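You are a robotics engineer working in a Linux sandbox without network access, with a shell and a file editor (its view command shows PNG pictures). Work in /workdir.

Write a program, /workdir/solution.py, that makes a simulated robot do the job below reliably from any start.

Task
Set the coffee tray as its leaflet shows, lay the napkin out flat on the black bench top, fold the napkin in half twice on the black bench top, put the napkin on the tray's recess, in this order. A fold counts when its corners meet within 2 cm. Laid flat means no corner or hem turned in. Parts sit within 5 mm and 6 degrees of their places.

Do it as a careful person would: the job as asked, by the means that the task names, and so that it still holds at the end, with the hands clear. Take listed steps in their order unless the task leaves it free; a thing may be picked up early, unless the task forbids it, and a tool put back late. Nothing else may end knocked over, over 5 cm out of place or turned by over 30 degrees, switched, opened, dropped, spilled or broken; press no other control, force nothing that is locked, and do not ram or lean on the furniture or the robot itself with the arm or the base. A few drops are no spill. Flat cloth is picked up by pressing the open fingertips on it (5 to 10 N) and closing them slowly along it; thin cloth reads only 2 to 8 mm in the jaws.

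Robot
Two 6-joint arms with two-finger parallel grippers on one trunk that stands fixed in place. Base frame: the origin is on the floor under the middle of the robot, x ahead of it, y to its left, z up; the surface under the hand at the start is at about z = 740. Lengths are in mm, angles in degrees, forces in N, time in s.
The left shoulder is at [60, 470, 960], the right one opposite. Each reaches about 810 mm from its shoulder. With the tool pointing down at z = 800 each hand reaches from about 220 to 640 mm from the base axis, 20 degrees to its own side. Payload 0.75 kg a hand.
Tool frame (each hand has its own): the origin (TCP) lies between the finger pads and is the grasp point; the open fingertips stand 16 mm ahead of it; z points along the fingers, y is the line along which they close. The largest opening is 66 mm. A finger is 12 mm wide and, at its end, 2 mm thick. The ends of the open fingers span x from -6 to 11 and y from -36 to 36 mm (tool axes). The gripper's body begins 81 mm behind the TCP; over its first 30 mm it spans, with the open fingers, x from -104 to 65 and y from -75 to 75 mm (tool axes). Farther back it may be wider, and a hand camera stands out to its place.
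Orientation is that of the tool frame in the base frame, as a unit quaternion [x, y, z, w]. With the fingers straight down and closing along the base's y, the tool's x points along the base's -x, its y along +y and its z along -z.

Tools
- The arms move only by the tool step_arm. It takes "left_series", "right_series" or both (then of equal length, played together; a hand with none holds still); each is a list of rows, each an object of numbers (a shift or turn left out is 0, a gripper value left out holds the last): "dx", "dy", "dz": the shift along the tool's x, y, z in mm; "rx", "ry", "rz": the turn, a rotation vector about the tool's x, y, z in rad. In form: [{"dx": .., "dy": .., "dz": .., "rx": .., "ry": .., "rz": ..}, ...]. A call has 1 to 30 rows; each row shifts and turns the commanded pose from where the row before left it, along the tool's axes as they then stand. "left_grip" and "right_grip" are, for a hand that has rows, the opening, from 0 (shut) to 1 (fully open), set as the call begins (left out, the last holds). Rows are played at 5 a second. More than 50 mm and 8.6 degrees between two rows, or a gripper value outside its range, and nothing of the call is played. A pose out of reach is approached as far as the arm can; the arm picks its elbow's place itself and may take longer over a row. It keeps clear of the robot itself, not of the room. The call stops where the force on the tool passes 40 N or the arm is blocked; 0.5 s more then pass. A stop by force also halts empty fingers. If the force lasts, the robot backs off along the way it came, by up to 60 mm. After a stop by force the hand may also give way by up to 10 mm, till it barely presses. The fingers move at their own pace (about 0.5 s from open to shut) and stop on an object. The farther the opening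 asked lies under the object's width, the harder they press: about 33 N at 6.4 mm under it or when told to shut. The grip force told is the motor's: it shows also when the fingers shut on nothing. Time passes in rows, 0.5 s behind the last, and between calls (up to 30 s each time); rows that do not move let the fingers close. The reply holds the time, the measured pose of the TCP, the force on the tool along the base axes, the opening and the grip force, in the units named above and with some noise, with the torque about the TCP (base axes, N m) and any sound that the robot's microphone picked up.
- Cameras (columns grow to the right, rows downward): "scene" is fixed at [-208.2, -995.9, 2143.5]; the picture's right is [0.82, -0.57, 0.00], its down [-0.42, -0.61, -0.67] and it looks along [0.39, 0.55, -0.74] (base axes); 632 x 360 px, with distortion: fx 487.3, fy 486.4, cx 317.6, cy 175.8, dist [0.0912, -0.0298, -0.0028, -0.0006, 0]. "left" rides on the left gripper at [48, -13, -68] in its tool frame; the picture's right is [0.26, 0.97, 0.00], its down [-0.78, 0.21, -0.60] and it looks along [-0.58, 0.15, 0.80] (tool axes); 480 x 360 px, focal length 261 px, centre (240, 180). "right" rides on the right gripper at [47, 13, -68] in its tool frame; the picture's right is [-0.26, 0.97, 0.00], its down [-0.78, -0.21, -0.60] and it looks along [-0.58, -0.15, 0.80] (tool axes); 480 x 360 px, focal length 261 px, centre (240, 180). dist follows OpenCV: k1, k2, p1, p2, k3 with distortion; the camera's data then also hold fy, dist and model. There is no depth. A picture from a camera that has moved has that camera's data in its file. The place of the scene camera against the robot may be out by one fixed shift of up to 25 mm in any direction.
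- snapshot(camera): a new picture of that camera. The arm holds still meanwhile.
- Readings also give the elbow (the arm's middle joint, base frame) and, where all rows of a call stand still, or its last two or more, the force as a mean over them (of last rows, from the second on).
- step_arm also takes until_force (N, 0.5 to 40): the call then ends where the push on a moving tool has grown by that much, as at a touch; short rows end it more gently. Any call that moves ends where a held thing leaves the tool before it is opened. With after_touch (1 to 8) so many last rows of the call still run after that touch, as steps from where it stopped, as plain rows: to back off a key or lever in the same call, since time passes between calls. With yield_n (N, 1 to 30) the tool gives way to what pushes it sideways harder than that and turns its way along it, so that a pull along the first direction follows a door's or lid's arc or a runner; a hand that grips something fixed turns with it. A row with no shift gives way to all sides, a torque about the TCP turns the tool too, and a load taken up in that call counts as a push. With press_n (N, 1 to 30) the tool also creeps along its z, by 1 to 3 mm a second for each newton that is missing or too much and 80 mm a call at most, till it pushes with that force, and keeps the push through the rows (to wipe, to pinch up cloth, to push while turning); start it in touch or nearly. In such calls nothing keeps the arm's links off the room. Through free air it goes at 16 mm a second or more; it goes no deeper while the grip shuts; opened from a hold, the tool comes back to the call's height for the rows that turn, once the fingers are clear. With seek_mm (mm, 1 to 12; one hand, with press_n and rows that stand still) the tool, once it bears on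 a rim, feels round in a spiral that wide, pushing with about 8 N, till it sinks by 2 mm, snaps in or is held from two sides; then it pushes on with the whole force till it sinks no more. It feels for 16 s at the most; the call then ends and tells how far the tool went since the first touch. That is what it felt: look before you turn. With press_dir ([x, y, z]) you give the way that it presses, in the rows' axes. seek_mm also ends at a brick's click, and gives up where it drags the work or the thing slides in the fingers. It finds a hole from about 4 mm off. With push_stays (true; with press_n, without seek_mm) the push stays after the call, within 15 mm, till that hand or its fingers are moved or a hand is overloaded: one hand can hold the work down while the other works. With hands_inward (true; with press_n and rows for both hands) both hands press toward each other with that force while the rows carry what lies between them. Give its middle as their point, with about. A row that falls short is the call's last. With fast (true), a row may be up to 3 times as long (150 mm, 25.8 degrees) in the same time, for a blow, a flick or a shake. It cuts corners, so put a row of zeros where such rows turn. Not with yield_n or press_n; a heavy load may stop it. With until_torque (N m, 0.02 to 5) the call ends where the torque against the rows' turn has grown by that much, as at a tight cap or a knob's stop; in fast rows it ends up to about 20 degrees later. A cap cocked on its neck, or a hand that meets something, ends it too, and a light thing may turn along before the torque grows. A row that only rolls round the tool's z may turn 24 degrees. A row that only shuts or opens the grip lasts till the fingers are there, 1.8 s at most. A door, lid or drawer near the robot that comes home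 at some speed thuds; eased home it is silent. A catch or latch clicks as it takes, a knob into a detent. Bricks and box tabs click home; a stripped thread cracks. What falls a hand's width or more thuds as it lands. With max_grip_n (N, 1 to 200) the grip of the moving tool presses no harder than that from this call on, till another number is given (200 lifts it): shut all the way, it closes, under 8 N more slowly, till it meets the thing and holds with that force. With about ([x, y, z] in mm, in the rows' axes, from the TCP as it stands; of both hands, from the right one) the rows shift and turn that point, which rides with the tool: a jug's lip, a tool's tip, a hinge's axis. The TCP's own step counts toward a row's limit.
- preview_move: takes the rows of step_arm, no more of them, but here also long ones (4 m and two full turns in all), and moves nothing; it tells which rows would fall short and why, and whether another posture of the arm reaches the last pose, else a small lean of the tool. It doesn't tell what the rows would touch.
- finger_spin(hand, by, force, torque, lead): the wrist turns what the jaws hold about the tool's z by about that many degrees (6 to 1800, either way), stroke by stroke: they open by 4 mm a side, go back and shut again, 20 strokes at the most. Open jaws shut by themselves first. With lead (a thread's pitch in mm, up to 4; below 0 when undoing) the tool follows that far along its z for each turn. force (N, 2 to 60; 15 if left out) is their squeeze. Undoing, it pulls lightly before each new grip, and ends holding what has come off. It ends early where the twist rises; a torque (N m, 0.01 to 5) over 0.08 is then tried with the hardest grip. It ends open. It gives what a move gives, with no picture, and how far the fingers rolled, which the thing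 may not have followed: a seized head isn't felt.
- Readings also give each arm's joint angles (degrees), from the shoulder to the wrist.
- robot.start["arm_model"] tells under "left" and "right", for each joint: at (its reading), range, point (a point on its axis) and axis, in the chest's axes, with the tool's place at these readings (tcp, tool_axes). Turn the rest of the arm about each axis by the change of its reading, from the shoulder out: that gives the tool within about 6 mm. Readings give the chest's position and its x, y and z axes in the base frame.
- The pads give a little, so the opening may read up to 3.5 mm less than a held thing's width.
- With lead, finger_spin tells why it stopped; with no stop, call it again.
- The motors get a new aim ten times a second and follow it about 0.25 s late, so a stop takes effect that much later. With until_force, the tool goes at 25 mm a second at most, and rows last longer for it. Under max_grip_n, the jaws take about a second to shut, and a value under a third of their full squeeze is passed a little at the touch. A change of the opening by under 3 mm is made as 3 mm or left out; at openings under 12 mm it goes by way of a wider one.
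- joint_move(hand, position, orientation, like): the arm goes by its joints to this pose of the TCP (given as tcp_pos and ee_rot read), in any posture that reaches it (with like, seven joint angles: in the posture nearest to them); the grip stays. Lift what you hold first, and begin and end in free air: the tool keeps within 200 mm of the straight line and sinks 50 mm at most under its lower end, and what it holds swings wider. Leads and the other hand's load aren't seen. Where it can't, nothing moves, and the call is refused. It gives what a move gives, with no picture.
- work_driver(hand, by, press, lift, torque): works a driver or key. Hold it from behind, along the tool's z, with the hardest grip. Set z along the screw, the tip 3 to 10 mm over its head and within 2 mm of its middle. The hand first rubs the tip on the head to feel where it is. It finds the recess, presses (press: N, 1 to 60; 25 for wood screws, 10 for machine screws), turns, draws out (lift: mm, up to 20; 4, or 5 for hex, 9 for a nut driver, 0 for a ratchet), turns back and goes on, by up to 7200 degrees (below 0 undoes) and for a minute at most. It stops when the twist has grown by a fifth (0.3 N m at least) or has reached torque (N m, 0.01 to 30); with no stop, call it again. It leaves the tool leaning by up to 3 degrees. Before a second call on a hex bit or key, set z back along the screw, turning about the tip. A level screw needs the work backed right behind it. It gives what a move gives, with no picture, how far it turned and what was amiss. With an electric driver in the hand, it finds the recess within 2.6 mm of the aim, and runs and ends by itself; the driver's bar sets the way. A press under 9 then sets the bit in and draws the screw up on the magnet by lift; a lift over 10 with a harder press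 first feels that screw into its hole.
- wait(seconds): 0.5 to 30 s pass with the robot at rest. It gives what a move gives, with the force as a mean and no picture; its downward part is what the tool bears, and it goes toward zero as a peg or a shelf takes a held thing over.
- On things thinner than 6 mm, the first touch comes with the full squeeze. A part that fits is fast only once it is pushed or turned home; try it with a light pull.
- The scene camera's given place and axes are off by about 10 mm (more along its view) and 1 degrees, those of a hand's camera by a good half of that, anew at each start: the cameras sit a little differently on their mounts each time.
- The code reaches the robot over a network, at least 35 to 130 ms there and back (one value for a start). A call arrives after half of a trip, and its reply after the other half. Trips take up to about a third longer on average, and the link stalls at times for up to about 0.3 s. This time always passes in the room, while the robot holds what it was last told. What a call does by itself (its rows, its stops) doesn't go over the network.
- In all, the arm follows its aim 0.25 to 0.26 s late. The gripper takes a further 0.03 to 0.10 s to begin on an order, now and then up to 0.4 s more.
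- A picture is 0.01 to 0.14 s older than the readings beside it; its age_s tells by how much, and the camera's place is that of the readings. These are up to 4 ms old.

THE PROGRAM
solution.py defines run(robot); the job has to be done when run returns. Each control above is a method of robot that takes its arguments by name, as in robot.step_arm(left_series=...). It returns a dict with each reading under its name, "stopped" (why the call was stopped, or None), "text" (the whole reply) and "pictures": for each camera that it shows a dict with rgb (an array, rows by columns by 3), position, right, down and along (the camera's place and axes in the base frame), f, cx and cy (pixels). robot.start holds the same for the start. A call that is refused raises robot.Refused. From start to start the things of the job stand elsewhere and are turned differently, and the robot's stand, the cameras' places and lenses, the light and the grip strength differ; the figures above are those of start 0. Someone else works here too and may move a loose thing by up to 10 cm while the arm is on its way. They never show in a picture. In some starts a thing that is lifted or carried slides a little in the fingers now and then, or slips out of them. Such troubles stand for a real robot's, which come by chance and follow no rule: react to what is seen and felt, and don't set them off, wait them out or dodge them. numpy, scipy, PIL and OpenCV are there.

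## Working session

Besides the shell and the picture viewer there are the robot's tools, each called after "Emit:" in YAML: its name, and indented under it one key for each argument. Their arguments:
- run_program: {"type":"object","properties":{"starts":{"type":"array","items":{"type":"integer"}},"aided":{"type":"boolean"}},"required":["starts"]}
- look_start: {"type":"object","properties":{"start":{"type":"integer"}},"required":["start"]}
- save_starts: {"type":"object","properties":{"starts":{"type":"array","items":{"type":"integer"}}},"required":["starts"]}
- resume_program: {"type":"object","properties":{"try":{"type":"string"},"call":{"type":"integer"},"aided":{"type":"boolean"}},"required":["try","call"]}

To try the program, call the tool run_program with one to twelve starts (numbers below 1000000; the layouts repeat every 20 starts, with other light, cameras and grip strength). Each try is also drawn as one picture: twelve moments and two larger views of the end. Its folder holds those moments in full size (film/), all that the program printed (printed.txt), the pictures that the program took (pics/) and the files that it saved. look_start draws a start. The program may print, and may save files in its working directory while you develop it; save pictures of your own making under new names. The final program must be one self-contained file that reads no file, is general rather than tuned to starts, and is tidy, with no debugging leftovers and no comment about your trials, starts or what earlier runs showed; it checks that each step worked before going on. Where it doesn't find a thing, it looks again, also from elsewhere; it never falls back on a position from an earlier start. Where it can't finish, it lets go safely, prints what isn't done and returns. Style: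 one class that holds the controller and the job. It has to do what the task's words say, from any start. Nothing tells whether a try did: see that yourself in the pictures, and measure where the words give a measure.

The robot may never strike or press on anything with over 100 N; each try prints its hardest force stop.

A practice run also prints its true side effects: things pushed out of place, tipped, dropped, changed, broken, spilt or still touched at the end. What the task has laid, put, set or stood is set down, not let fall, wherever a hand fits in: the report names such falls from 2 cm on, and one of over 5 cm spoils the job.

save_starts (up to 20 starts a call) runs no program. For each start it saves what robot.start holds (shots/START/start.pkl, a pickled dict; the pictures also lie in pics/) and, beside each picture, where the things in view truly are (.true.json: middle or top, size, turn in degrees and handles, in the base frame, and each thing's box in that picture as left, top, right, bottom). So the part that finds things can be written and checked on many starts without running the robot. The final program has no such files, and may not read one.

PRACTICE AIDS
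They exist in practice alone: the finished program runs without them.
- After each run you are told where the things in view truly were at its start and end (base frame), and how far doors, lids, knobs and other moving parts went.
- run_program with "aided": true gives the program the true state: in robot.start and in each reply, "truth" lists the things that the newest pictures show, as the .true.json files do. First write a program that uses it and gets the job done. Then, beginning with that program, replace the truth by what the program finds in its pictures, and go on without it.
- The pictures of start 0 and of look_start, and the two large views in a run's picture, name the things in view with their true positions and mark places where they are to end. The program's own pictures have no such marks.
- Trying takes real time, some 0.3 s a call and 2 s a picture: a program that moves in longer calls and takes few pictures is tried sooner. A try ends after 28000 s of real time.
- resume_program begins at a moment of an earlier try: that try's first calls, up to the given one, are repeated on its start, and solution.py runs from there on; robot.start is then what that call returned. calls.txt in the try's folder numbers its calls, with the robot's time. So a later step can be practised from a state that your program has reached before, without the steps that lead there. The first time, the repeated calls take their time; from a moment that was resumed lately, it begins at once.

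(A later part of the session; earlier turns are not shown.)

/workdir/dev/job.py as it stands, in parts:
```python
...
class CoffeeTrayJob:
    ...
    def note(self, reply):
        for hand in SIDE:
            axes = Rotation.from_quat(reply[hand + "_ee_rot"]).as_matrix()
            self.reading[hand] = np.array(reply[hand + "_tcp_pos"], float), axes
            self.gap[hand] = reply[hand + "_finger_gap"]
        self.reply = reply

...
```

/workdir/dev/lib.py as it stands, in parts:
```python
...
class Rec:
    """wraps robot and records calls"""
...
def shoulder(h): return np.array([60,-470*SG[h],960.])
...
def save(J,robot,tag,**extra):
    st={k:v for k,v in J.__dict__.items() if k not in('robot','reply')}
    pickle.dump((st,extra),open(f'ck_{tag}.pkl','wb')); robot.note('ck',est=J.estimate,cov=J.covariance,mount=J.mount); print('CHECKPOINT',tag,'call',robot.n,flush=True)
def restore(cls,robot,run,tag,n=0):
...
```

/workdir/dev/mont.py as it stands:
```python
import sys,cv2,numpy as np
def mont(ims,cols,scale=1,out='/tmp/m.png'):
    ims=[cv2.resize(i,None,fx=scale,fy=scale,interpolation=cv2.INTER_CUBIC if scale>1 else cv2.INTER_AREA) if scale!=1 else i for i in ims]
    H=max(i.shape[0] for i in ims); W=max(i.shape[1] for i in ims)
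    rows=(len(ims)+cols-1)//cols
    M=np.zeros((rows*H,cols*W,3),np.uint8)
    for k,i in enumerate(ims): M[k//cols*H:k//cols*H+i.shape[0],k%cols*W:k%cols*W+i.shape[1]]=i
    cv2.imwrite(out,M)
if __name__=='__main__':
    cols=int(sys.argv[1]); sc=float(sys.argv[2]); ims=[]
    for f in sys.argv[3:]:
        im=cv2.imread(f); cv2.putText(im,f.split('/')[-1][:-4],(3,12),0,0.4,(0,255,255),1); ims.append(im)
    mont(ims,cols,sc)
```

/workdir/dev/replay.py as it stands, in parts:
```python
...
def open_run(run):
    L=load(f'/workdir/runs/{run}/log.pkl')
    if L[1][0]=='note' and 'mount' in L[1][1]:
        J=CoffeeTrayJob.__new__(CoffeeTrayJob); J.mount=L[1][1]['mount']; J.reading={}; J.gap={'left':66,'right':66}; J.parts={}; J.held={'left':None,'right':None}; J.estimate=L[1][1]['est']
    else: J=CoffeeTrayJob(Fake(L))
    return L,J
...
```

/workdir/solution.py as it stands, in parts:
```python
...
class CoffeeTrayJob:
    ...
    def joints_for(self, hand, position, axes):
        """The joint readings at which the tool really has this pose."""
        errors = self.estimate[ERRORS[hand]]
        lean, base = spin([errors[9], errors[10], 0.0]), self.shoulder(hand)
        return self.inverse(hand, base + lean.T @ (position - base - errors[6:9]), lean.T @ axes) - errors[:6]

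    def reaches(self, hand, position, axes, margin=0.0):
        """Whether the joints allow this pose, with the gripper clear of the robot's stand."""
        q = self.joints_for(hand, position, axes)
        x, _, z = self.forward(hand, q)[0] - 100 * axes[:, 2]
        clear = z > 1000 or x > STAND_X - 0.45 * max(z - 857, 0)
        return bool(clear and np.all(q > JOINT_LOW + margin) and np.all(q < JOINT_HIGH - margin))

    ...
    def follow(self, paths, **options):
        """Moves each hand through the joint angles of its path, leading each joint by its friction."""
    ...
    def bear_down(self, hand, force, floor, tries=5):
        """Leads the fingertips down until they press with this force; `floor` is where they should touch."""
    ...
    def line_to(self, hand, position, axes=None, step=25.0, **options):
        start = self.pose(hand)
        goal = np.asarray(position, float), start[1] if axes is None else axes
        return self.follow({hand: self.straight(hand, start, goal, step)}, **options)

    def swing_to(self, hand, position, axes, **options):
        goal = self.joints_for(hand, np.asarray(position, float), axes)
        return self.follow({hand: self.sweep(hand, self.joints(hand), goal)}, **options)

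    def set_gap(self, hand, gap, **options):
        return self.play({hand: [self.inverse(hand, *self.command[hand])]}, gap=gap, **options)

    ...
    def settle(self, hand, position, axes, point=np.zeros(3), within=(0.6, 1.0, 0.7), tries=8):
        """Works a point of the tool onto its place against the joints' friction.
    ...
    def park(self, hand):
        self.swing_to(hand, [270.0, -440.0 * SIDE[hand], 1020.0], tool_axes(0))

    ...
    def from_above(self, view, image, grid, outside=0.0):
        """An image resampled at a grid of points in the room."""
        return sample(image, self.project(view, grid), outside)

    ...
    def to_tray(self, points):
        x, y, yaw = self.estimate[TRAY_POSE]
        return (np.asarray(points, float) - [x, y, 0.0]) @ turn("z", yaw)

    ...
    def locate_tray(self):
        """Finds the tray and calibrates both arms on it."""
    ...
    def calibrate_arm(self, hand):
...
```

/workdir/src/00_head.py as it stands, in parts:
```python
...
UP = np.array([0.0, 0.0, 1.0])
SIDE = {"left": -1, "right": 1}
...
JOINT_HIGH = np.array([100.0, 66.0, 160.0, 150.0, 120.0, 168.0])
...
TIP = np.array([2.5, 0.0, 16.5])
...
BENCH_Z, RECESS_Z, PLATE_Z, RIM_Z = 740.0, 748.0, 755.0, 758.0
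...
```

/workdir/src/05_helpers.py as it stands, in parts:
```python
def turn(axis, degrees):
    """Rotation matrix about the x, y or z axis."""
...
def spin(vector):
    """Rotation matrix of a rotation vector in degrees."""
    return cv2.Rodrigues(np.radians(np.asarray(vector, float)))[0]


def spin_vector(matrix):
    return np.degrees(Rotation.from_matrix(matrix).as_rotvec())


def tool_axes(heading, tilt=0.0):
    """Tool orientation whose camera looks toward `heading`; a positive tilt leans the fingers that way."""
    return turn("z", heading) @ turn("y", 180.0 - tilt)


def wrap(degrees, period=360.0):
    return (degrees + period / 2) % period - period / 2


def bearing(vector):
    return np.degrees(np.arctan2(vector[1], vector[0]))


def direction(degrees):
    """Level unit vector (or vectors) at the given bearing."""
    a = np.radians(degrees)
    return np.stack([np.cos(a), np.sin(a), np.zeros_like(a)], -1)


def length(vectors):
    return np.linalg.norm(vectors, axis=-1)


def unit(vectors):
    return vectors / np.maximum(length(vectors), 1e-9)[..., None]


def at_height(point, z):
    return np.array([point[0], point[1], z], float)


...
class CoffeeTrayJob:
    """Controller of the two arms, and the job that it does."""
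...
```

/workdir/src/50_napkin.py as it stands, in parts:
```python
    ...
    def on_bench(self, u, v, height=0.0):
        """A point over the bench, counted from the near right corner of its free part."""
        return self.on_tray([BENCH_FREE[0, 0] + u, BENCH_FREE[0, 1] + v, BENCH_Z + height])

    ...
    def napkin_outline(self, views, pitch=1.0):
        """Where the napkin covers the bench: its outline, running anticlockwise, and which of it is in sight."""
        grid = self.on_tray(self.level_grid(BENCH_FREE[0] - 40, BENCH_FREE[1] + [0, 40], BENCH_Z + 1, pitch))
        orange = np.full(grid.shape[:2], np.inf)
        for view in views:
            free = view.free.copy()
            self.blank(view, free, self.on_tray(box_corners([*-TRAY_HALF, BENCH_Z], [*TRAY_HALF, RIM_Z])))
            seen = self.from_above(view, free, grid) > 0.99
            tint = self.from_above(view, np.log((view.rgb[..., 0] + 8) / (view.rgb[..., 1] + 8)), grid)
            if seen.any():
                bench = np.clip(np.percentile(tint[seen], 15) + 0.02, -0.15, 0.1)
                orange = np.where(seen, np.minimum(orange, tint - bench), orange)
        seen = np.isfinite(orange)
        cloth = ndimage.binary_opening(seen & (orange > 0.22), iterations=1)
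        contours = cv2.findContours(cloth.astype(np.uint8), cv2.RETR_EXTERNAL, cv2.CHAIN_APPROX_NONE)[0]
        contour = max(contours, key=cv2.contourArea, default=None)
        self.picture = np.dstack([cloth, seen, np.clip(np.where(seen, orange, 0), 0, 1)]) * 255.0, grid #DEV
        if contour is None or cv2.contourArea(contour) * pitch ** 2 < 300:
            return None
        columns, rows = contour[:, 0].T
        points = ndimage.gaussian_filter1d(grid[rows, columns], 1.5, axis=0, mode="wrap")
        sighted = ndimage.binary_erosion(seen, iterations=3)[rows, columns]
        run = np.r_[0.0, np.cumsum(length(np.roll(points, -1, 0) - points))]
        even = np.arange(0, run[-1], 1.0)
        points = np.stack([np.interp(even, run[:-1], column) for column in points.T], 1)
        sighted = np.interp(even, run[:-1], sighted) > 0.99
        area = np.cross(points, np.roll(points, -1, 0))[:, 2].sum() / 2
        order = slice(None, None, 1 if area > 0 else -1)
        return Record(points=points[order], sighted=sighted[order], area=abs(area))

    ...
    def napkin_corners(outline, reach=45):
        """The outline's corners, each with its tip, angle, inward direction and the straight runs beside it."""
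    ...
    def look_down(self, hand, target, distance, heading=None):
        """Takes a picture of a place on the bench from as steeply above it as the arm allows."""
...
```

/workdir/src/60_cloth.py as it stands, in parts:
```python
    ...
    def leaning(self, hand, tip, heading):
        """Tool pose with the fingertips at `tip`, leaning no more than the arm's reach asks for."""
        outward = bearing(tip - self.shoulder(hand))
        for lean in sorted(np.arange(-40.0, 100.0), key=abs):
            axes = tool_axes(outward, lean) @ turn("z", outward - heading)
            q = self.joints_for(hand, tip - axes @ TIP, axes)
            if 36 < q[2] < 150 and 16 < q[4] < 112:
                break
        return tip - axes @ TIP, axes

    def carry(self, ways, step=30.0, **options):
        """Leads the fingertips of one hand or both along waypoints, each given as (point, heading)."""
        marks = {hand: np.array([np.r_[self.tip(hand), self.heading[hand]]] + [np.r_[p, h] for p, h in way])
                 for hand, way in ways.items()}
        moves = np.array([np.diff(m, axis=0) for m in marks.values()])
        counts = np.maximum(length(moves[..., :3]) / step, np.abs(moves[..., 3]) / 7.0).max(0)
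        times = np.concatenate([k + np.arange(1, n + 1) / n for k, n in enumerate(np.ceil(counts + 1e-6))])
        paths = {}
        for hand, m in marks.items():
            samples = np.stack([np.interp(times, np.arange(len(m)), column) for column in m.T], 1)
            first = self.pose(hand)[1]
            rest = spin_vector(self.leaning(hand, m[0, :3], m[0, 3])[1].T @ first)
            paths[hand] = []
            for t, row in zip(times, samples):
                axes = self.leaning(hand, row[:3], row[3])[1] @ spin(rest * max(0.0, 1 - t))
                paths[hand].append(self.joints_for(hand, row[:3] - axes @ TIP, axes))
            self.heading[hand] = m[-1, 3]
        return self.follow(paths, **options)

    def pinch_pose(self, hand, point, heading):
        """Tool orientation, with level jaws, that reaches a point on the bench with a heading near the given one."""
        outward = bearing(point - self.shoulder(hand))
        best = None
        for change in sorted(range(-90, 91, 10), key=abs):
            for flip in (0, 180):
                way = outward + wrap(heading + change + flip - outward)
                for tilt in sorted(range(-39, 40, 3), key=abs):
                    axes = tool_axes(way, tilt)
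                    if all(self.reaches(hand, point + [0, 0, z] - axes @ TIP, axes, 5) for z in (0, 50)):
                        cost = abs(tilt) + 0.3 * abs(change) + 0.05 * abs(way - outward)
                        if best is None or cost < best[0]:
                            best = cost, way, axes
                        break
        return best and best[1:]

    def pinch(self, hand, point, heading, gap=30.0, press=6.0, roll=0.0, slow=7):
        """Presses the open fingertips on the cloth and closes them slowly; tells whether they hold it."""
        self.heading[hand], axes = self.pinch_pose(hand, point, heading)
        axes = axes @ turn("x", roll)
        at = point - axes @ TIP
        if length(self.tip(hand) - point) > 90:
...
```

```bash
cd /workdir; cat >> src/00_head.py <<'E'
# The napkin's side, and the free part of the bench top in the tray's frame (near right and far left corner).
NAPKIN = 290.0
BENCH_FREE = np.array([[-205.0, 117.0], [222.0, 500.0]])

E
tail -12 src/00_head.py; head -3 src/05_helpers.py
cat >> dev/build.py <<'E'
# undefined names / methods
import ast,builtins,re
code=open('/workdir/solution.py').read()
if "common.py" in code: code+='\n'+open('/workdir/exp/common.py').read()
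tree=ast.parse(code); known=set(dir(builtins))
for n in ast.walk(tree):
    if isinstance(n,(ast.FunctionDef,ast.ClassDef)): known.add(n.name)
    elif isinstance(n,ast.alias): known.add((n.asname or n.name).split('.')[0])
glob_=set(known)|{n.id for st in tree.body if not isinstance(st,(ast.FunctionDef,ast.ClassDef)) for n in ast.walk(st) if isinstance(n,ast.Name)}
def check(fn):
    loc={n.id for n in ast.walk(fn) if isinstance(n,ast.Name) and isinstance(n.ctx,ast.Store)}|{n.arg for n in ast.walk(fn) if isinstance(n,ast.arg)}|{n.name for n in ast.walk(fn) if isinstance(n,ast.ExceptHandler)}
    for n in ast.walk(fn):
        if isinstance(n,ast.Name) and n.id not in loc|glob_: print('UNDEFINED',n.id,'in',fn.name)
for st in tree.body:
    if isinstance(st,ast.FunctionDef): check(st)
    if isinstance(st,ast.ClassDef):
        for f in st.body:
            if isinstance(f,ast.FunctionDef): check(f)
attrs={n.attr for n in ast.walk(tree) if isinstance(n,ast.Attribute) and isinstance(n.ctx,ast.Store)}|known
for n in ast.walk(tree):
    if isinstance(n,ast.Attribute) and isinstance(n.value,ast.Name) and n.value.id in('self','J') and n.attr not in attrs and not n.attr.startswith('__'): print('NO ATTRIBUTE',n.attr,n.lineno)
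E
cat > src/80_dev.py <<'E'
    def log(self, *a): #DEV
        print("%6.1f #%d" % (self.reply.get("time_s", 0), getattr(self.robot, "n", 0)), *a, file=open("log.txt", "a")) #DEV
    def peek(self, tag, camera="scene"): #DEV
        r = self.robot.snapshot(camera=camera) #DEV
        cv2.imwrite("peek_%03d_%s.png" % (self.robot.n, tag), np.asarray(r["pictures"][camera]["rgb"])[..., ::-1]) #DEV
        for t in r.get("truth") or []: #DEV
            if t["name"] == "napkin": self.log("TRUTH", tag, np.array(t["own_corners"]).astype(int).tolist(), t["lies_open"], t["top_z"]) #DEV
    def mark(self, tag, **extra): #DEV
        save(self, self.robot, tag, **extra) #DEV
    def draw(self, tag, outline, corners=(), marks=()): #DEV
        im, grid = self.picture #DEV
        im = np.where(im[..., 1:2] > 0, self.mosaic[..., ::-1] * 1.3, 0).clip(0, 255).astype(np.uint8).copy() #DEV
        px = lambda p: tuple(int(round(v)) for v in (self.to_tray(p) - self.to_tray(grid[0, 0]))[1::-1]) #DEV
        for p, s in zip(outline.points[::3], outline.sighted[::3]) if outline else (): cv2.circle(im, px(p), 0, (0, 255, 0) if s else (255, 0, 255)) #DEV
        for k in corners: #DEV
            cv2.line(im, px(k.tip), px(k.tip + 22 * k.inward), (255, 255, 0)) #DEV
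            cv2.putText(im, "%d %d/%d" % (k.angle, *k.runs), px(k.tip), 0, 0.45, (255, 255, 255)) #DEV
        for p in marks: cv2.circle(im, px(p), 3, (255, 0, 0), -1) #DEV
        cv2.imwrite("map_%03d_%s.png" % (self.robot.n, tag), im) #DEV
E
python3 - <<'E'
p='/workdir/src/50_napkin.py'; s=open(p).read()
s=s.replace('''        for view in views:
            free = view.free.copy()
''','''        self.mosaic = np.zeros(grid.shape) #DEV
        for view in views:
            free = view.free.copy()
''').replace('''                orange = np.where(seen''','''                self.mosaic = np.where((seen & (tint - bench < orange + 0.1))[..., None], self.from_above(view, view.rgb, grid), self.mosaic) #DEV
                orange = np.where(seen''')
open(p,'w').write(s)
p='/workdir/dev/lib.py'; s=open(p).read()
s=s.replace("if k not in('robot','reply')}","if k not in('robot','reply','picture','mosaic')}").replace("print('CHECKPOINT',tag,'call',robot.n,flush=True)","J.log('CHECKPOINT',tag,'call',robot.n)")
open(p,'w').write(s)
p='/workdir/src/60_cloth.py'; s=open(p).read()
i=s.index('    def carry('); 
s=s[:i]+'''    def carry(self, ways, step=30.0, **options):
        """Leads the fingertips of one hand or both along waypoints, each given as (point, heading)."""
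        marks = {hand: np.array([np.r_[self.tip(hand), self.heading[hand]]] + [np.r_[p, h] for p, h in way])
                 for hand, way in ways.items()}
        moves = np.array([np.diff(m, axis=0) for m in marks.values()])
        counts = np.maximum(length(moves[..., :3]) / step, np.abs(moves[..., 3]) / 7.0).max(0)
        times = np.concatenate([k + np.arange(1, n + 1) / n for k, n in enumerate(np.ceil(counts + 1e-6))])
        paths = {}
        for hand, m in marks.items():
            samples = np.stack([np.interp(times, np.arange(len(m)), column) for column in m.T], 1)
            first = self.pose(hand)[1]
            rest = spin_vector(self.leaning(hand, m[0, :3], m[0, 3])[1].T @ first)
            paths[hand] = []
            for t, row in zip(times, samples):
                position, axes = self.leaning(hand, row[:3], row[3])
                tip, axes = position + axes @ TIP, axes @ spin(rest * max(0.0, 1 - t))
                paths[hand].append(self.joints_for(hand, tip - axes @ TIP, axes))
            self.heading[hand] = m[-1, 3]
        return self.follow(paths, **options)

    def pinch_pose(self, hand, point, heading):
        """Heading and tool orientation, with level jaws, that reach a point on the bench; near the given heading."""
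        outward = bearing(point - self.shoulder(hand))
        best = None
        for change in range(-90, 91, 6):
            way = outward + wrap(heading + change - outward)
            for tilt in sorted(range(-45, 46, 3), key=abs):
                axes = tool_axes(way, tilt)
                if all(self.reaches(hand, point + [0, 0, z] - axes @ TIP, axes, 3) for z in (0, 30)):
                    cost = abs(tilt) + 0.5 * abs(change)
                    if best is None or cost < best[0]:
                        best = cost, way, axes
                    break
        return best and best[1:]

    def pinch(self, hand, point, heading, gap=36.0, press=6.0):
        """Presses the open fingertips on the cloth and closes them slowly; tells whether they hold it.

        The pleat that they raise runs along `heading`.
        """
        pose = self.pinch_pose(hand, point, heading)
        if pose is None:
            return False
        self.heading[hand], axes = pose
        at = point - axes @ TIP
        self.swing_to(hand, at + [0, 0, 30] - 25 * axes[:, 2], axes, gap=gap)
        self.line_to(hand, at + [0, 0, 14], axes)
        self.settle(hand, at + [0, 0, 12], axes, TIP, within=(2.0, 6, 1), tries=3)
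        self.line_to(hand, at + [0, 0, 3], axes)
        self.bear_down(hand, press, point[2] + 2)
        say = lambda tag: self.log(tag, hand, self.gap[hand], self.tip(hand) - point, self.reply[hand + "_ft_force"], round(heading), round(self.heading[hand]), round(np.degrees(np.arccos(-axes[2, 2])))) #DEV
        say("press") #DEV
        self.set_gap(hand, 0, max_grip_n=7)
        self.set_gap(hand, 0, max_grip_n=200)
        say("firm") #DEV
        return self.holds_cloth(hand)

    def holds_cloth(self, hand):
        return 0.7 < self.gap[hand] < 15

    def let_go(self, hand, gap=36.0):
        """Opens the fingers and draws them off the cloth."""
        self.set_gap(hand, gap)
        position, axes = self.pose(hand)
        self.line_to(hand, position + [0, 0, 25] - 50 * axes[:, 2])
'''
s=s.replace('''        """Tool pose with the fingertips at `tip`, leaning no more than the arm's reach asks for."""
        outward = bearing(tip - self.shoulder(hand))
        for lean in sorted(np.arange(-40.0, 100.0), key=abs):
            axes = tool_axes(outward, lean) @ turn("z", outward - heading)
            q = self.joints_for(hand, tip - axes @ TIP, axes)
            if 36 < q[2] < 150 and 16 < q[4] < 112:
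                break
        return tip - axes @ TIP, axes
''','''        """Tool pose with the fingertips at or near `tip`, leaning no more than the arm's reach asks for."""
        outward = bearing(tip - self.shoulder(hand))
        steepest = min(45.0 + 0.5 * max(tip[2] - BENCH_Z, 0), 95.0)
        roll = np.clip(outward - heading, -162, 162)
        for short in np.arange(0.0, 300.0, 4.0):
            near = tip - short * direction(outward)
            for lean in sorted(np.arange(-40.0, steepest), key=abs) if short == 0 else np.arange(steepest, 20, -4):
                axes = tool_axes(outward, lean) @ turn("z", roll)
                q = self.joints_for(hand, near - axes @ TIP, axes)
                if q[1] < JOINT_HIGH[1] and 32 < q[2] < 150 and 16 < q[4] < 112:
                    return near - axes @ TIP, axes
        return tip - axes @ TIP, axes
''')
open(p,'w').write(s)
E
cat > src/65_spread.py <<'E'

    # ---------------------------------------------------------------- spreading the napkin

    def survey_napkin(self):
        """The napkin's outline, seen from high above by the left hand."""
        views = [self.look_down("left", self.on_bench(215, 190), 470, heading) for heading in (-50, 25)]
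        return self.napkin_outline(views)

    @staticmethod
    def corner_flaw(corner):
        """How unlike a true corner of the napkin a corner of its outline is."""
        return abs(corner.angle - 88) + 3 * corner.blunt + 0.5 * max(0, 60 - min(corner.runs))

    def corner_near(self, hand, place, within, distance=260):
        """Looks at a place and gives the most likely corner of the napkin there."""
        outline = self.napkin_outline([self.look_down(hand, place - 25 * unit(at_height(place - self.shoulder(hand), 0)), distance)])
        corners = self.napkin_corners(outline) if outline else []
        self.draw("near", outline, corners, [place]) #DEV
        corners = [corner for corner in corners if length(corner.tip - place) < within]
        return min(corners, key=lambda c: self.corner_flaw(c) + 0.3 * length(c.tip - place), default=None)

    def take_corner(self, hand, place, within, beside=0.0):
        """Pinches the napkin's corner at a place, or its right hem that far beside it."""
        for attempt in range(3):
            corner = self.corner_near(hand, place, within, 260 + 60 * attempt)
            if corner is None:
                continue
            place, within = corner.tip, 40
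            point = place + (24 + 4 * attempt) * corner.inward + beside * corner.sides[0]
            if self.pinch(hand, point, bearing(corner.inward), 36 + 4 * attempt, 6 + attempt):
                return corner
            self.let_go(hand)
        return None

    def lay_stroke(self, foot, way, drop, end):
        """Waypoints that brush cloth hanging by `drop` over the bench and lay it down from `foot` on."""
        along = direction(way)
        return [foot - 90 * along + (drop + 30) * UP, foot - 10 * along + (drop - 15) * UP,
                foot + (drop - end - 5) * along + end * UP]

    def spread_once(self, corner):
        """Works from one corner to its neighbour, then lays the napkin down by these two."""
        if not self.take_corner("left", corner.tip, 30):
            return
        foot, way = self.on_bench(50, 60), 40.0
        stroke = self.lay_stroke(foot, way, 383, 30)
        above = at_height(0.5 * (self.tip("left") + stroke[0]), stroke[0][2])
        self.carry({"left": [(self.tip("left") + 60 * UP, self.heading["left"]), (above, way - 180)]
                    + [(point, way - 180) for point in stroke]})
        self.peek("kite") #DEV
        if not self.holds_cloth("left") or not self.take_corner("right", foot + 20 * direction(way), 90, beside=65):
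            return
        foot, way = self.on_bench(45, 75), 30.0
        across = direction(way + 90)
        stroke = self.lay_stroke(foot, way, 215, 15)
        left, right = self.tip("left"), self.tip("right")
        line = unit(at_height(left - right, 0))
        middle = at_height(0.5 * (left + right), stroke[0][2] + 10)
        self.carry({"left": [(middle + 150 * line, self.heading["left"])] + [(p + 160 * across, way - 90) for p in stroke],
                    "right": [(middle - 150 * line, self.heading["right"])] + [(p - 140 * across, way + 90) for p in stroke]})
        self.peek("half") #DEV
        self.let_go("right")
        if not self.holds_cloth("left") or not self.take_corner("right", foot + 20 * direction(way), 90):
            return
        self.mark("two") #DEV
        self.lay_flat()

    def lay_flat(self, spacing=240.0):
        """Lays the napkin, held by two neighbouring corners, toward the robot."""
        left, right = self.tip("left"), self.tip("right")
        line = unit(at_height(left - right, 0))
        stroke = self.lay_stroke(self.on_bench(300, 190), 180.0, 272, 4)
        middle, across = at_height(0.5 * (left + right), stroke[0][2] + 40), direction(90.0)
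        ways = {}
        for hand, side in SIDE.items():
            ways[hand] = [(middle - side * spacing / 2 * line, self.heading[hand])]
            ways[hand] += [(point - side * spacing / 2 * across, 45.0 * side) for point in stroke]
        self.carry({hand: way[:2] for hand, way in ways.items()})
        self.peek("hang") #DEV
        self.carry({hand: way[2:] for hand, way in ways.items()})
        self.log("laid", self.gap, self.tip("left"), self.tip("right")) #DEV
        self.mark("laid") #DEV
        for hand in SIDE:
            self.bear_down(hand, 3.0, BENCH_Z + 2)
            self.let_go(hand)
E
cat > exp/flat0.py <<'E'
def run(robot):
    robot=Rec(robot); J=CoffeeTrayJob(robot)
    J.locate_tray()
    for h in SIDE: J.calibrate_arm(h); J.park(h)
    J.mark('cal')
    o=J.survey_napkin(); K=J.napkin_corners(o); J.draw('start',o,K); J.peek('start','left')
    J.spread_once(min(K,key=J.corner_flaw))
    for h in SIDE:
        if J.gap[h]<20: J.let_go(h)
    J.park('right')
    o=J.survey_napkin(); K=J.napkin_corners(o); J.draw('end',o,K); J.peek('end','left'); J.mark('flat')
E
python3 dev/build.py exp/flat0.py
cat > /tmp/a.py <<'E'
import sys; sys.path.insert(0,'/workdir/dev')
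from replay import *
import os; os.chdir('/tmp')
L,J=open_run('017_start2'); J.robot=Record(n=0); J.reply={}
V=[v for i,n,v,note in views(L,J) if v.camera=='left']
o=J.napkin_outline(V[-1:]); K=J.napkin_corners(o); J.draw('t',o,K)
for k in K: print(k.tip,k.angle,k.runs,k.blunt,bearing(k.inward),[bearing(s) for s in k.sides])
print(J.pinch_pose('right',J.on_bench(100,60),40)[0], J.leaning('right',J.on_bench(400,70,300),45)[0])
E
python3 /tmp/a.py
```

```text
# Tray, in its own frame: u points from the recess to the seats, v to the left.
BENCH_Z, RECESS_Z, PLATE_Z, RIM_Z = 740.0, 748.0, 755.0, 758.0
TRAY_HALF = np.array([172.0, 115.0])
PLATE_U, RECESS_U = 26.0, -69.0
SEATS = {"glass": (132.5, 72.8, 21.1), "dish": (132.5, 0.0, 25.6), "pumpkin": (132.5, -72.8, 23.1),
         "pot": (61.7, 72.8, 25.4), "jug": (61.7, 0.0, 19.6), "saucer": (61.7, -72.8, 27.4)}

# The napkin's side, and the free part of the bench top in the tray's frame (near right and far left corner).
NAPKIN = 290.0
BENCH_FREE = np.array([[-205.0, 117.0], [222.0, 500.0]])


def turn(axis, degrees):
    """Rotation matrix about the x, y or z axis."""
NO ATTRIBUTE part_hull 518
[567.74   9.34 740.  ] 122.01409867361424 [np.int64(291), np.int64(66)] 1.9123800671040223 160.04123617394322 [np.float64(99.03418683713609), np.float64(-138.95171448924967)]
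[253.76 230.11 740.  ] 99.11583028361486 [np.int64(226), np.int64(147)] 1.120900555896584 -36.62230896338608 [np.float64(-86.1802241051935), np.float64(12.935606178421343)]
40.0 [ 645.52   -0.31 1049.47]
```

Emit:
run_program:
  starts: [0,2,4,13]
  aided: true

```text
start 0: the program ran to its end; ended at 119 s after 68 calls; force stops 0; side effects: none; picture: runs/022_start0/film.png
truly, at the start (base frame, mm): small water glass middle [610.0, -238.0, 776.0], turned -57.0 degrees; brass candle dish middle [503.0, -238.0, 746.0], turned -80.0 degrees; mini pumpkin middle [724.0, -266.0, 763.0], turned -94.0 degrees; red sugar pot middle [415.0, -242.0, 759.0], turned -90.0 degrees; little cream jug middle [333.0, -235.0, 766.0], turned -163.0 degrees; little saucer middle [381.0, -321.0, 748.0], turned -96.0 degrees; green coffee cup middle [298.0, -318.0, 765.0], turned -84.0 degrees; wooden sugar lid middle [482.0, -319.0, 753.0], turned -84.0 degrees; night light candle middle [590.0, -313.0, 751.0], turned -112.0 degrees; napkin middle [500.0, 206.0, 757.0], its own corners [[496.0, 313.0, 742.0], [491.0, 222.0, 740.0], [450.0, 119.0, 741.0], [461.0, 116.0, 743.0]], 21% lying open; black bench top top [545.0, 33.0, 740.0], turned 90.0 degrees; tray's recess top [391.0, -72.0, 748.0], turned -90.0 degrees; oak coffee tray middle [460.0, -72.0, 749.0], turned -90.0 degrees; raffia spool middle [395.0, -435.0, 754.0], turned -90.0 degrees; pin frog middle [315.0, -435.0, 750.0], turned -90.0 degrees; stem tape middle [475.0, -435.0, 749.0], turned -90.0 degrees
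truly, at the end (base frame, mm): small water glass middle [610.0, -238.0, 776.0], turned -57.0 degrees; mini pumpkin middle [724.0, -266.0, 763.0], turned -94.0 degrees; red sugar pot middle [415.0, -242.0, 759.0], turned -90.0 degrees; little cream jug middle [333.0, -235.0, 766.0], turned -163.0 degrees; little saucer middle [381.0, -321.0, 748.0], turned -96.0 degrees; green coffee cup middle [298.0, -318.0, 765.0], turned -84.0 degrees; wooden sugar lid middle [482.0, -319.0, 753.0], turned -84.0 degrees; night light candle middle [590.0, -313.0, 751.0], turned -112.0 degrees; napkin middle [474.0, 223.0, 748.0], its own corners [[587.0, 336.0, 778.0], [440.0, 298.0, 741.0], [376.0, 126.0, 741.0], [398.0, 157.0, 742.0]], 39% lying open; black bench top top [545.0, 33.0, 740.0], turned 90.0 degrees; tray's recess top [392.0, -81.0, 748.0], turned -90.0 degrees; pin frog middle [315.0, -435.0, 750.0], turned -90.0 degrees; raffia spool middle [395.0, -435.0, 754.0], turned -90.0 degrees; brown box right front ear middle [317.0, -592.0, 741.0], turned to -0.0 degrees (shut 90.0, open 0.0); brown box inner wall middle [430.0, -532.0, 741.0], turned to -0.0 degrees (shut 90.0, open 0.0); stem tape middle [475.0, -435.0, 749.0], turned -90.0 degrees
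truly, parts that move: brown box right front ear turns from 90 (shut) to 0 (open) degrees: -0 at the start, -0 to -0 on the way, -0 at the end; brown box inner wall turns from 90 (shut) to 0 (open) degrees: -0 at the start, -0 to -0 on the way, -0 at the end

start 2: the program ran to its end; ended at 162 s after 94 calls; force stops 0; side effects: none; picture: runs/022_start2/film.png
truly, at the start (base frame, mm): small water glass middle [723.0, -265.0, 776.0], turned 140.0 degrees; brass candle dish middle [681.0, -425.0, 746.0], turned 75.0 degrees; mini pumpkin middle [696.0, -350.0, 763.0], turned 99.0 degrees; red sugar pot middle [354.0, -461.0, 759.0], turned -77.0 degrees; little cream jug middle [536.0, -343.0, 766.0], turned 96.0 degrees; little saucer middle [430.0, -359.0, 748.0], turned 71.0 degrees; green coffee cup middle [300.0, -361.0, 765.0], turned -79.0 degrees; wooden sugar lid middle [494.0, -455.0, 753.0], turned -147.0 degrees; night light candle middle [602.0, -407.0, 751.0], turned 108.0 degrees; napkin middle [416.0, 140.0, 760.0], its own corners [[466.0, 237.0, 741.0], [413.0, 145.0, 741.0], [336.0, 71.0, 741.0], [308.0, 143.0, 741.0]], 22% lying open; black bench top top [545.0, -67.0, 740.0], turned 90.0 degrees; tray's recess top [391.0, -172.0, 748.0], turned -90.0 degrees; oak coffee tray middle [460.0, -172.0, 749.0], turned -90.0 degrees; pin frog middle [315.0, -535.0, 750.0], turned -90.0 degrees; raffia spool middle [395.0, -535.0, 754.0], turned -90.0 degrees; stem tape middle [475.0, -535.0, 749.0], turned -90.0 degrees
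truly, at the end (base frame, mm): small water glass middle [723.0, -265.0, 776.0], turned 140.0 degrees; brass candle dish middle [681.0, -425.0, 746.0], turned 75.0 degrees; mini pumpkin middle [696.0, -350.0, 763.0], turned 99.0 degrees; red sugar pot middle [354.0, -461.0, 759.0], turned -77.0 degrees; little cream jug middle [536.0, -343.0, 766.0], turned 96.0 degrees; little saucer middle [430.0, -359.0, 748.0], turned 71.0 degrees; green coffee cup middle [300.0, -361.0, 765.0], turned -79.0 degrees; wooden sugar lid middle [494.0, -455.0, 753.0], turned -147.0 degrees; night light candle middle [602.0, -407.0, 751.0], turned 108.0 degrees; napkin middle [376.0, 142.0, 743.0], its own corners [[538.0, 35.0, 751.0], [262.0, -17.0, 743.0], [326.0, 254.0, 741.0], [471.0, 305.0, 741.0]], 83% lying open; black bench top top [545.0, -67.0, 740.0], turned 90.0 degrees; tray's recess top [391.0, -172.0, 748.0], turned -90.0 degrees; pin frog middle [315.0, -535.0, 750.0], turned -90.0 degrees; raffia spool middle [395.0, -535.0, 754.0], turned -90.0 degrees; stem tape middle [475.0, -535.0, 749.0], turned -90.0 degrees; oak coffee tray middle [460.0, -172.0, 749.0], turned -90.0 degrees
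truly, parts that move: brown box inner wall turns from 90 (shut) to 0 (open) degrees: -0 at the start, -0 to -0 on the way, -0 at the end

start 4: the program ran to its end; ended at 105 s after 63 calls; force stops 0; side effects: none; picture: runs/022_start4/film.png
truly, at the start (base frame, mm): small water glass middle [683.0, -231.0, 776.0], turned 0.0 degrees; brass candle dish middle [420.0, -241.0, 746.0], turned -72.0 degrees; mini pumpkin middle [682.0, -311.0, 763.0], turned -70.0 degrees; red sugar pot middle [596.0, -243.0, 759.0], turned 176.0 degrees; little cream jug middle [295.0, -237.0, 766.0], turned -77.0 degrees; little saucer middle [389.0, -357.0, 748.0], turned -179.0 degrees; green coffee cup middle [300.0, -314.0, 765.0], turned -94.0 degrees; wooden sugar lid middle [507.0, -251.0, 753.0], turned -83.0 degrees; night light candle middle [527.0, -328.0, 751.0], turned -95.0 degrees; napkin middle [486.0, 178.0, 761.0], its own corners [[517.0, 292.0, 745.0], [486.0, 199.0, 741.0], [412.0, 49.0, 741.0], [525.0, 215.0, 771.0]], 26% lying open; black bench top top [545.0, 33.0, 740.0], turned 90.0 degrees; tray's recess top [391.0, -72.0, 748.0], turned -90.0 degrees; oak coffee tray middle [460.0, -72.0, 749.0], turned -90.0 degrees; raffia spool middle [395.0, -435.0, 754.0], turned -90.0 degrees; pin frog middle [315.0, -435.0, 750.0], turned -90.0 degrees; stem tape middle [475.0, -435.0, 749.0], turned -90.0 degrees
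truly, at the end (base frame, mm): small water glass middle [683.0, -231.0, 776.0], turned 0.0 degrees; brass candle dish middle [420.0, -241.0, 746.0], turned -72.0 degrees; mini pumpkin middle [682.0, -311.0, 763.0], turned -70.0 degrees; little cream jug middle [295.0, -237.0, 766.0], turned -77.0 degrees; little saucer middle [389.0, -357.0, 748.0], turned -179.0 degrees; green coffee cup middle [300.0, -314.0, 765.0], turned -94.0 degrees; wooden sugar lid middle [507.0, -251.0, 753.0], turned -83.0 degrees; night light candle middle [527.0, -328.0, 751.0], turned -95.0 degrees; napkin middle [438.0, 208.0, 748.0], its own corners [[586.0, 352.0, 741.0], [398.0, 225.0, 741.0], [322.0, 44.0, 755.0], [395.0, 209.0, 758.0]], 45% lying open; black bench top top [545.0, 33.0, 740.0], turned 90.0 degrees; tray's recess top [391.0, -72.0, 748.0], turned -90.0 degrees; pin frog middle [315.0, -435.0, 750.0], turned -90.0 degrees; raffia spool middle [395.0, -435.0, 754.0], turned -90.0 degrees; brown box right front ear middle [317.0, -592.0, 741.0], turned to -0.0 degrees (shut 90.0, open 0.0); brown box inner wall middle [430.0, -532.0, 741.0], turned to -0.0 degrees (shut 90.0, open 0.0); stem tape middle [475.0, -435.0, 749.0], turned -90.0 degrees
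truly, parts that move: brown box right front ear turns from 90 (shut) to 0 (open) degrees: -0 at the start, -0 to -0 on the way, -0 at the end; brown box inner wall turns from 90 (shut) to 0 (open) degrees: -0 at the start, -0 to -0 on the way, -0 at the end

start 13: the program ran to its end; ended at 92 s after 55 calls; force stops 0; side effects: none; picture: runs/022_start13/film.png
truly, at the start (base frame, mm): small water glass middle [597.0, -153.0, 776.0], turned -92.0 degrees; brass candle dish middle [509.0, -164.0, 746.0], turned -83.0 degrees; mini pumpkin middle [604.0, -225.0, 763.0], turned -86.0 degrees; red sugar pot middle [414.0, -143.0, 759.0], turned -74.0 degrees; little cream jug middle [334.0, -129.0, 766.0], turned 69.0 degrees; little saucer middle [387.0, -220.0, 748.0], turned -90.0 degrees; green coffee cup middle [300.0, -226.0, 765.0], turned 106.0 degrees; wooden sugar lid middle [471.0, -234.0, 753.0], turned 0.0 degrees; night light candle middle [682.0, -209.0, 751.0], turned 21.0 degrees; napkin middle [478.0, 300.0, 755.0], its own corners [[500.0, 413.0, 741.0], [460.0, 335.0, 741.0], [339.0, 251.0, 741.0], [481.0, 225.0, 745.0]], 26% lying open; black bench top top [545.0, 133.0, 740.0], turned 90.0 degrees; tray's recess top [391.0, 28.0, 748.0], turned -90.0 degrees; oak coffee tray middle [460.0, 28.0, 749.0], turned -90.0 degrees; pin frog middle [315.0, -335.0, 750.0], turned -90.0 degrees; raffia spool middle [395.0, -335.0, 754.0], turned -90.0 degrees; stem tape middle [475.0, -335.0, 749.0], turned -90.0 degrees
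truly, at the end (base frame, mm): small water glass middle [597.0, -153.0, 776.0], turned -92.0 degrees; brass candle dish middle [509.0, -164.0, 746.0], turned -83.0 degrees; red sugar pot middle [414.0, -143.0, 759.0], turned -74.0 degrees; little cream jug middle [334.0, -129.0, 766.0], turned 69.0 degrees; little saucer middle [387.0, -220.0, 748.0], turned -90.0 degrees; green coffee cup middle [300.0, -226.0, 765.0], turned 106.0 degrees; wooden sugar lid middle [471.0, -234.0, 753.0], turned 0.0 degrees; night light candle middle [682.0, -209.0, 751.0], turned 21.0 degrees; napkin middle [439.0, 293.0, 748.0], its own corners [[332.0, 132.0, 759.0], [399.0, 334.0, 741.0], [588.0, 447.0, 757.0], [377.0, 336.0, 741.0]], 44% lying open; black bench top top [545.0, 133.0, 740.0], turned 90.0 degrees; tray's recess top [391.0, 28.0, 748.0], turned -90.0 degrees; brown box right front ear middle [317.0, -492.0, 741.0], turned to -0.0 degrees (shut 90.0, open 0.0); pin frog middle [315.0, -335.0, 750.0], turned -90.0 degrees; raffia spool middle [395.0, -335.0, 754.0], turned -90.0 degrees; brown box inner wall middle [430.0, -432.0, 741.0], turned to -0.0 degrees (shut 90.0, open 0.0); brown box wall top middle [430.0, -461.0, 741.0], turned to -0.0 degrees (shut 90.0, open 0.0)
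truly, parts that move: brown box right front ear turns from 90 (shut) to 0 (open) degrees: -0 at the start, -0 to -0 on the way, -0 at the end; brown box inner wall turns from 90 (shut) to 0 (open) degrees: -0 at the start, -0 to -0 on the way, -0 at the end; brown box wall top turns from 90 (shut) to 0 (open) degrees: -0 at the start, -0 to -0 on the way, -0 at the end
```

```bash
cd /workdir; for s in 0 2 4 13; do echo == $s; grep -v calibrate runs/022_start$s/log.txt | cut -c1-170; done; python3 dev/mont.py 6 0.5 runs/022_start0/map_*.png runs/022_start2/map_*.png runs/022_start4/map_*.png runs/022_start13/map_*.png; ls runs/022_start*/map*|tr '\n' ' '
```

```text
== 0
  56.6 #30 CHECKPOINT cal call 30
  61.8 #35 TRUTH start [[496, 313, 742], [491, 222, 740], [450, 119, 741], [461, 116, 743]] 0.21 803.0
  71.2 #41 press left 36.0 [-0.13  0.42  1.97] [-1.2, 0.6, 10.1] -103 -103 0
  77.4 #43 firm left 1.7 [ 0.96 -0.72  1.68] [-5.4, 1.2, 9.7] -103 -103 0
  87.5 #46 TRUTH kite [[583, 342, 782], [441, 297, 741], [378, 112, 741], [398, 159, 742]] 0.38 797.0
  97.2 #52 press right 36.0 [ 0.86  4.41 11.2 ] [-6.2, -7.4, 7.4] 26 26 30
 100.7 #54 firm right 0.0 [1.08 2.96 5.89] [-0.7, 0.7, 2.3] 26 26 30
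 118.9 #68 TRUTH end [[587, 336, 778], [440, 298, 741], [376, 126, 741], [398, 157, 742]] 0.39 782.0
 118.9 #68 CHECKPOINT flat call 68
== 2
  49.1 #28 CHECKPOINT cal call 28
  54.3 #33 TRUTH start [[466, 237, 741], [413, 145, 741], [336, 71, 741], [308, 143, 741]] 0.22 808.0
  65.6 #39 press left 36.0 [ 1.5  -0.57  2.12] [0.7, -1.1, 10.3] 108 108 0
  69.3 #41 firm left 2.2 [-1.2  -2.73  2.16] [-2.6, 2.2, 9.3] 108 108 0
  83.8 #45 TRUTH kite [[421, 2, 741], [370, 124, 741], [601, 215, 741], [450, 134, 740]] 0.4 781.0
  93.1 #52 press right 36.0 [-0.3   0.37  3.03] [-4.3, -5.8, 9.4] 33 33 12
  96.5 #54 firm right 9.0 [-4.77  4.39  3.3 ] [-2.6, -3.0, 8.8] 33 33 12
 105.8 #57 TRUTH half [[539, -13, 761], [278, 6, 744], [312, 296, 741], [329, 85, 741]] 0.63 767.0
 115.3 #65 press right 35.9 [1.8 3.4 2. ] [-4.8, -9.2, 8.1] 40 40 0
 121.6 #67 firm right 0.0 [2.78 4.83 1.98] [1.8, 4.4, 11.0] 40 40 0
 131.7 #76 press right 40.0 [1.12 3.46 2.21] [-3.4, -7.1, 10.2] 42 42 0
 135.8 #78 firm right 2.0 [2.18 2.72 1.94] [2.3, 4.4, 11.6] 42 42 0
 135.8 #78 CHECKPOINT two call 78
 141.4 #80 TRUTH hang [[663, 66, 782], [624, -8, 1024], [623, 261, 964], [621, 271, 866]] 0.2 1051.0
 145.5 #81 laid {'left': 2.0, 'right': 1.9} [293.   248.72 745.11] [294.62   9.3  742.54]
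 145.5 #81 CHECKPOINT laid call 81
 161.9 #94 TRUTH end [[538, 35, 751], [262, -17, 743], [326, 254, 741], [471, 305, 741]] 0.83 759.0
 161.9 #94 CHECKPOINT flat call 94
== 4
  61.6 #33 CHECKPOINT cal call 33
  66.6 #38 TRUTH start [[517, 292, 745], [486, 199, 741], [412, 49, 741], [525, 215, 771]] 0.26 796.0
  75.9 #44 press left 36.0 [-0.68 -0.14  1.86] [1.7, -1.5, 10.7] -120 -120 0
  77.6 #46 firm left 7.0 [-1.42  0.29  1.87] [-2.1, 0.2, 10.6] -120 -120 0
  87.5 #49 TRUTH kite [[584, 340, 786], [398, 224, 741], [322, 44, 756], [395, 209, 758]] 0.43 795.0
 104.8 #63 TRUTH end [[586, 352, 741], [398, 225, 741], [322, 44, 755], [395, 209, 758]] 0.45 769.0
 104.8 #63 CHECKPOINT flat call 63
== 13
  44.4 #25 CHECKPOINT cal call 25
  49.6 #30 TRUTH start [[500, 413, 741], [460, 335, 741], [339, 251, 741], [481, 225, 745]] 0.26 793.0
  57.7 #36 press left 36.0 [ 0.01 -0.29  1.95] [-2.6, 1.3, 11.5] -6 -6 0
  61.8 #38 firm left 2.0 [0.62 0.23 2.34] [-0.3, 1.1, 10.5] -6 -6 0
  72.4 #41 TRUTH kite [[331, 132, 759], [398, 333, 741], [589, 440, 779], [377, 336, 741]] 0.42 779.0
  91.9 #55 TRUTH end [[332, 132, 759], [399, 334, 741], [588, 447, 757], [377, 336, 741]] 0.44 772.0
  91.9 #55 CHECKPOINT flat call 55
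runs/022_start0/map_034_start.png runs/022_start0/map_037_near.png runs/022_start0/map_048_near.png runs/022_start0/map_058_near.png runs/022_start0/map_060_near.png runs/022_start0/map_067_end.png runs/022_start13/map_029_start.png runs/022_start13/map_032_near.png runs/022_start13/map_043_near.png runs/022_start13/map_045_near.png runs/022_start13/map_047_near.png runs/022_start13/map_054_end.png runs/022_start2/map_032_start.png runs/022_start2/map_035_near.png runs/022_start2/map_047_near.png runs/022_start2/map_061_near.png runs/022_start2/map_071_near.png runs/022_start2/map_093_end.png runs/022_start4/map_037_start.png runs/022_start4/map_040_near.png runs/022_start4/map_051_near.png runs/022_start4/map_053_near.png runs/022_start4/map_055_near.png runs/022_start4/map_062_end.png 
```

View /tmp/m.png

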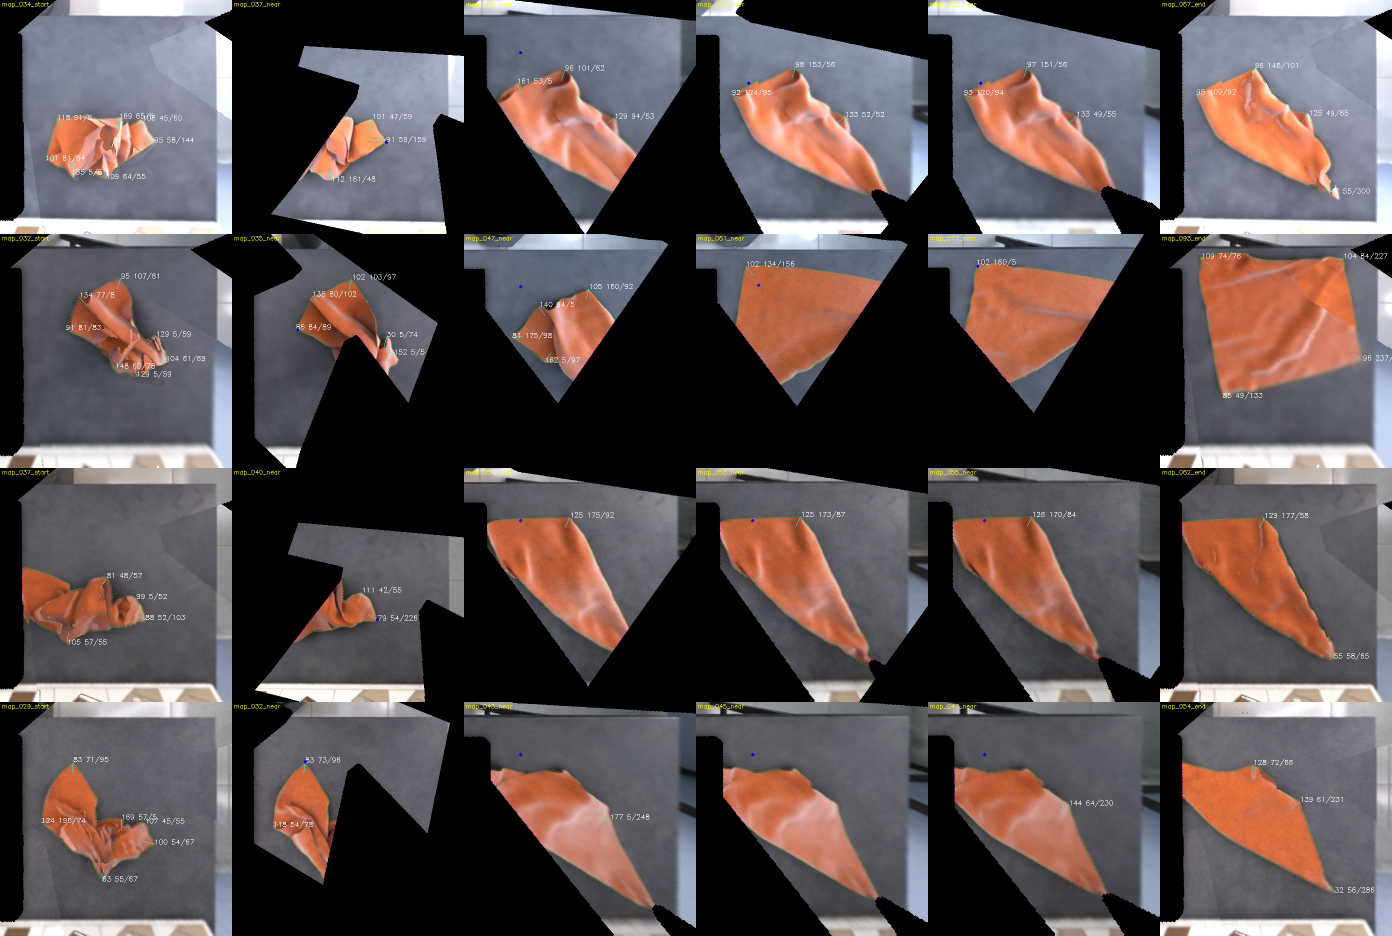

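```bash
cd /workdir; cat > /tmp/a.py <<'E'
import sys; sys.path.insert(0,'/workdir/dev')
from replay import *
L,J=open_run('022_start0'); n=0
for name,kw,r in L:
    if name=='note':
        if 'est' in kw: J.estimate=kw['est']
        continue
    n+=name!='start'
    if 'left_tcp_pos' in r: J.note(r)
    t=[t for t in r.get('truth',[]) if 'recess' in t['name']]
    if 44<n<62: print(n,name,J.tip('right').round(),t and t[0]['top'])
E
python3 /tmp/a.py; python3 dev/mont.py 3 1 runs/022_start2/map_093_end.png runs/022_start2/map_071_near.png runs/022_start0/map_067_end.png
```

```text
45 step_arm [ 266. -440. 1002.] [391.0, -72.0, 748.0]
46 snapshot [ 266. -440. 1002.] [391.0, -72.0, 748.0]
47 step_arm [248.  22. 887.] [391.0, -72.0, 748.0]
48 snapshot [248.  22. 887.] [391.0, -72.0, 748.0]
49 step_arm [434.  54. 788.] [391.0, -72.0, 748.0]
50 step_arm [444.  63. 756.] [391.0, -72.0, 748.0]
51 step_arm [445.  68. 751.] [391.0, -72.0, 748.0]
52 step_arm [445.  68. 751.] [391.0, -72.0, 748.0]
53 step_arm [445.  67. 746.] [391.0, -72.0, 748.0]
54 step_arm [445.  66. 746.] [391.0, -72.0, 748.0]
55 step_arm [443.  68. 746.] [393.0, -78.0, 748.0]
56 step_arm [421.  56. 812.] [392.0, -81.0, 748.0]
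57 step_arm [283.   1. 938.] [392.0, -81.0, 748.0]
58 snapshot [283.   1. 938.] [392.0, -81.0, 748.0]
59 step_arm [260. -19. 990.] [392.0, -81.0, 748.0]
60 snapshot [260. -19. 990.] [392.0, -81.0, 748.0]
61 step_arm [260. -19. 990.] [392.0, -81.0, 748.0]
```

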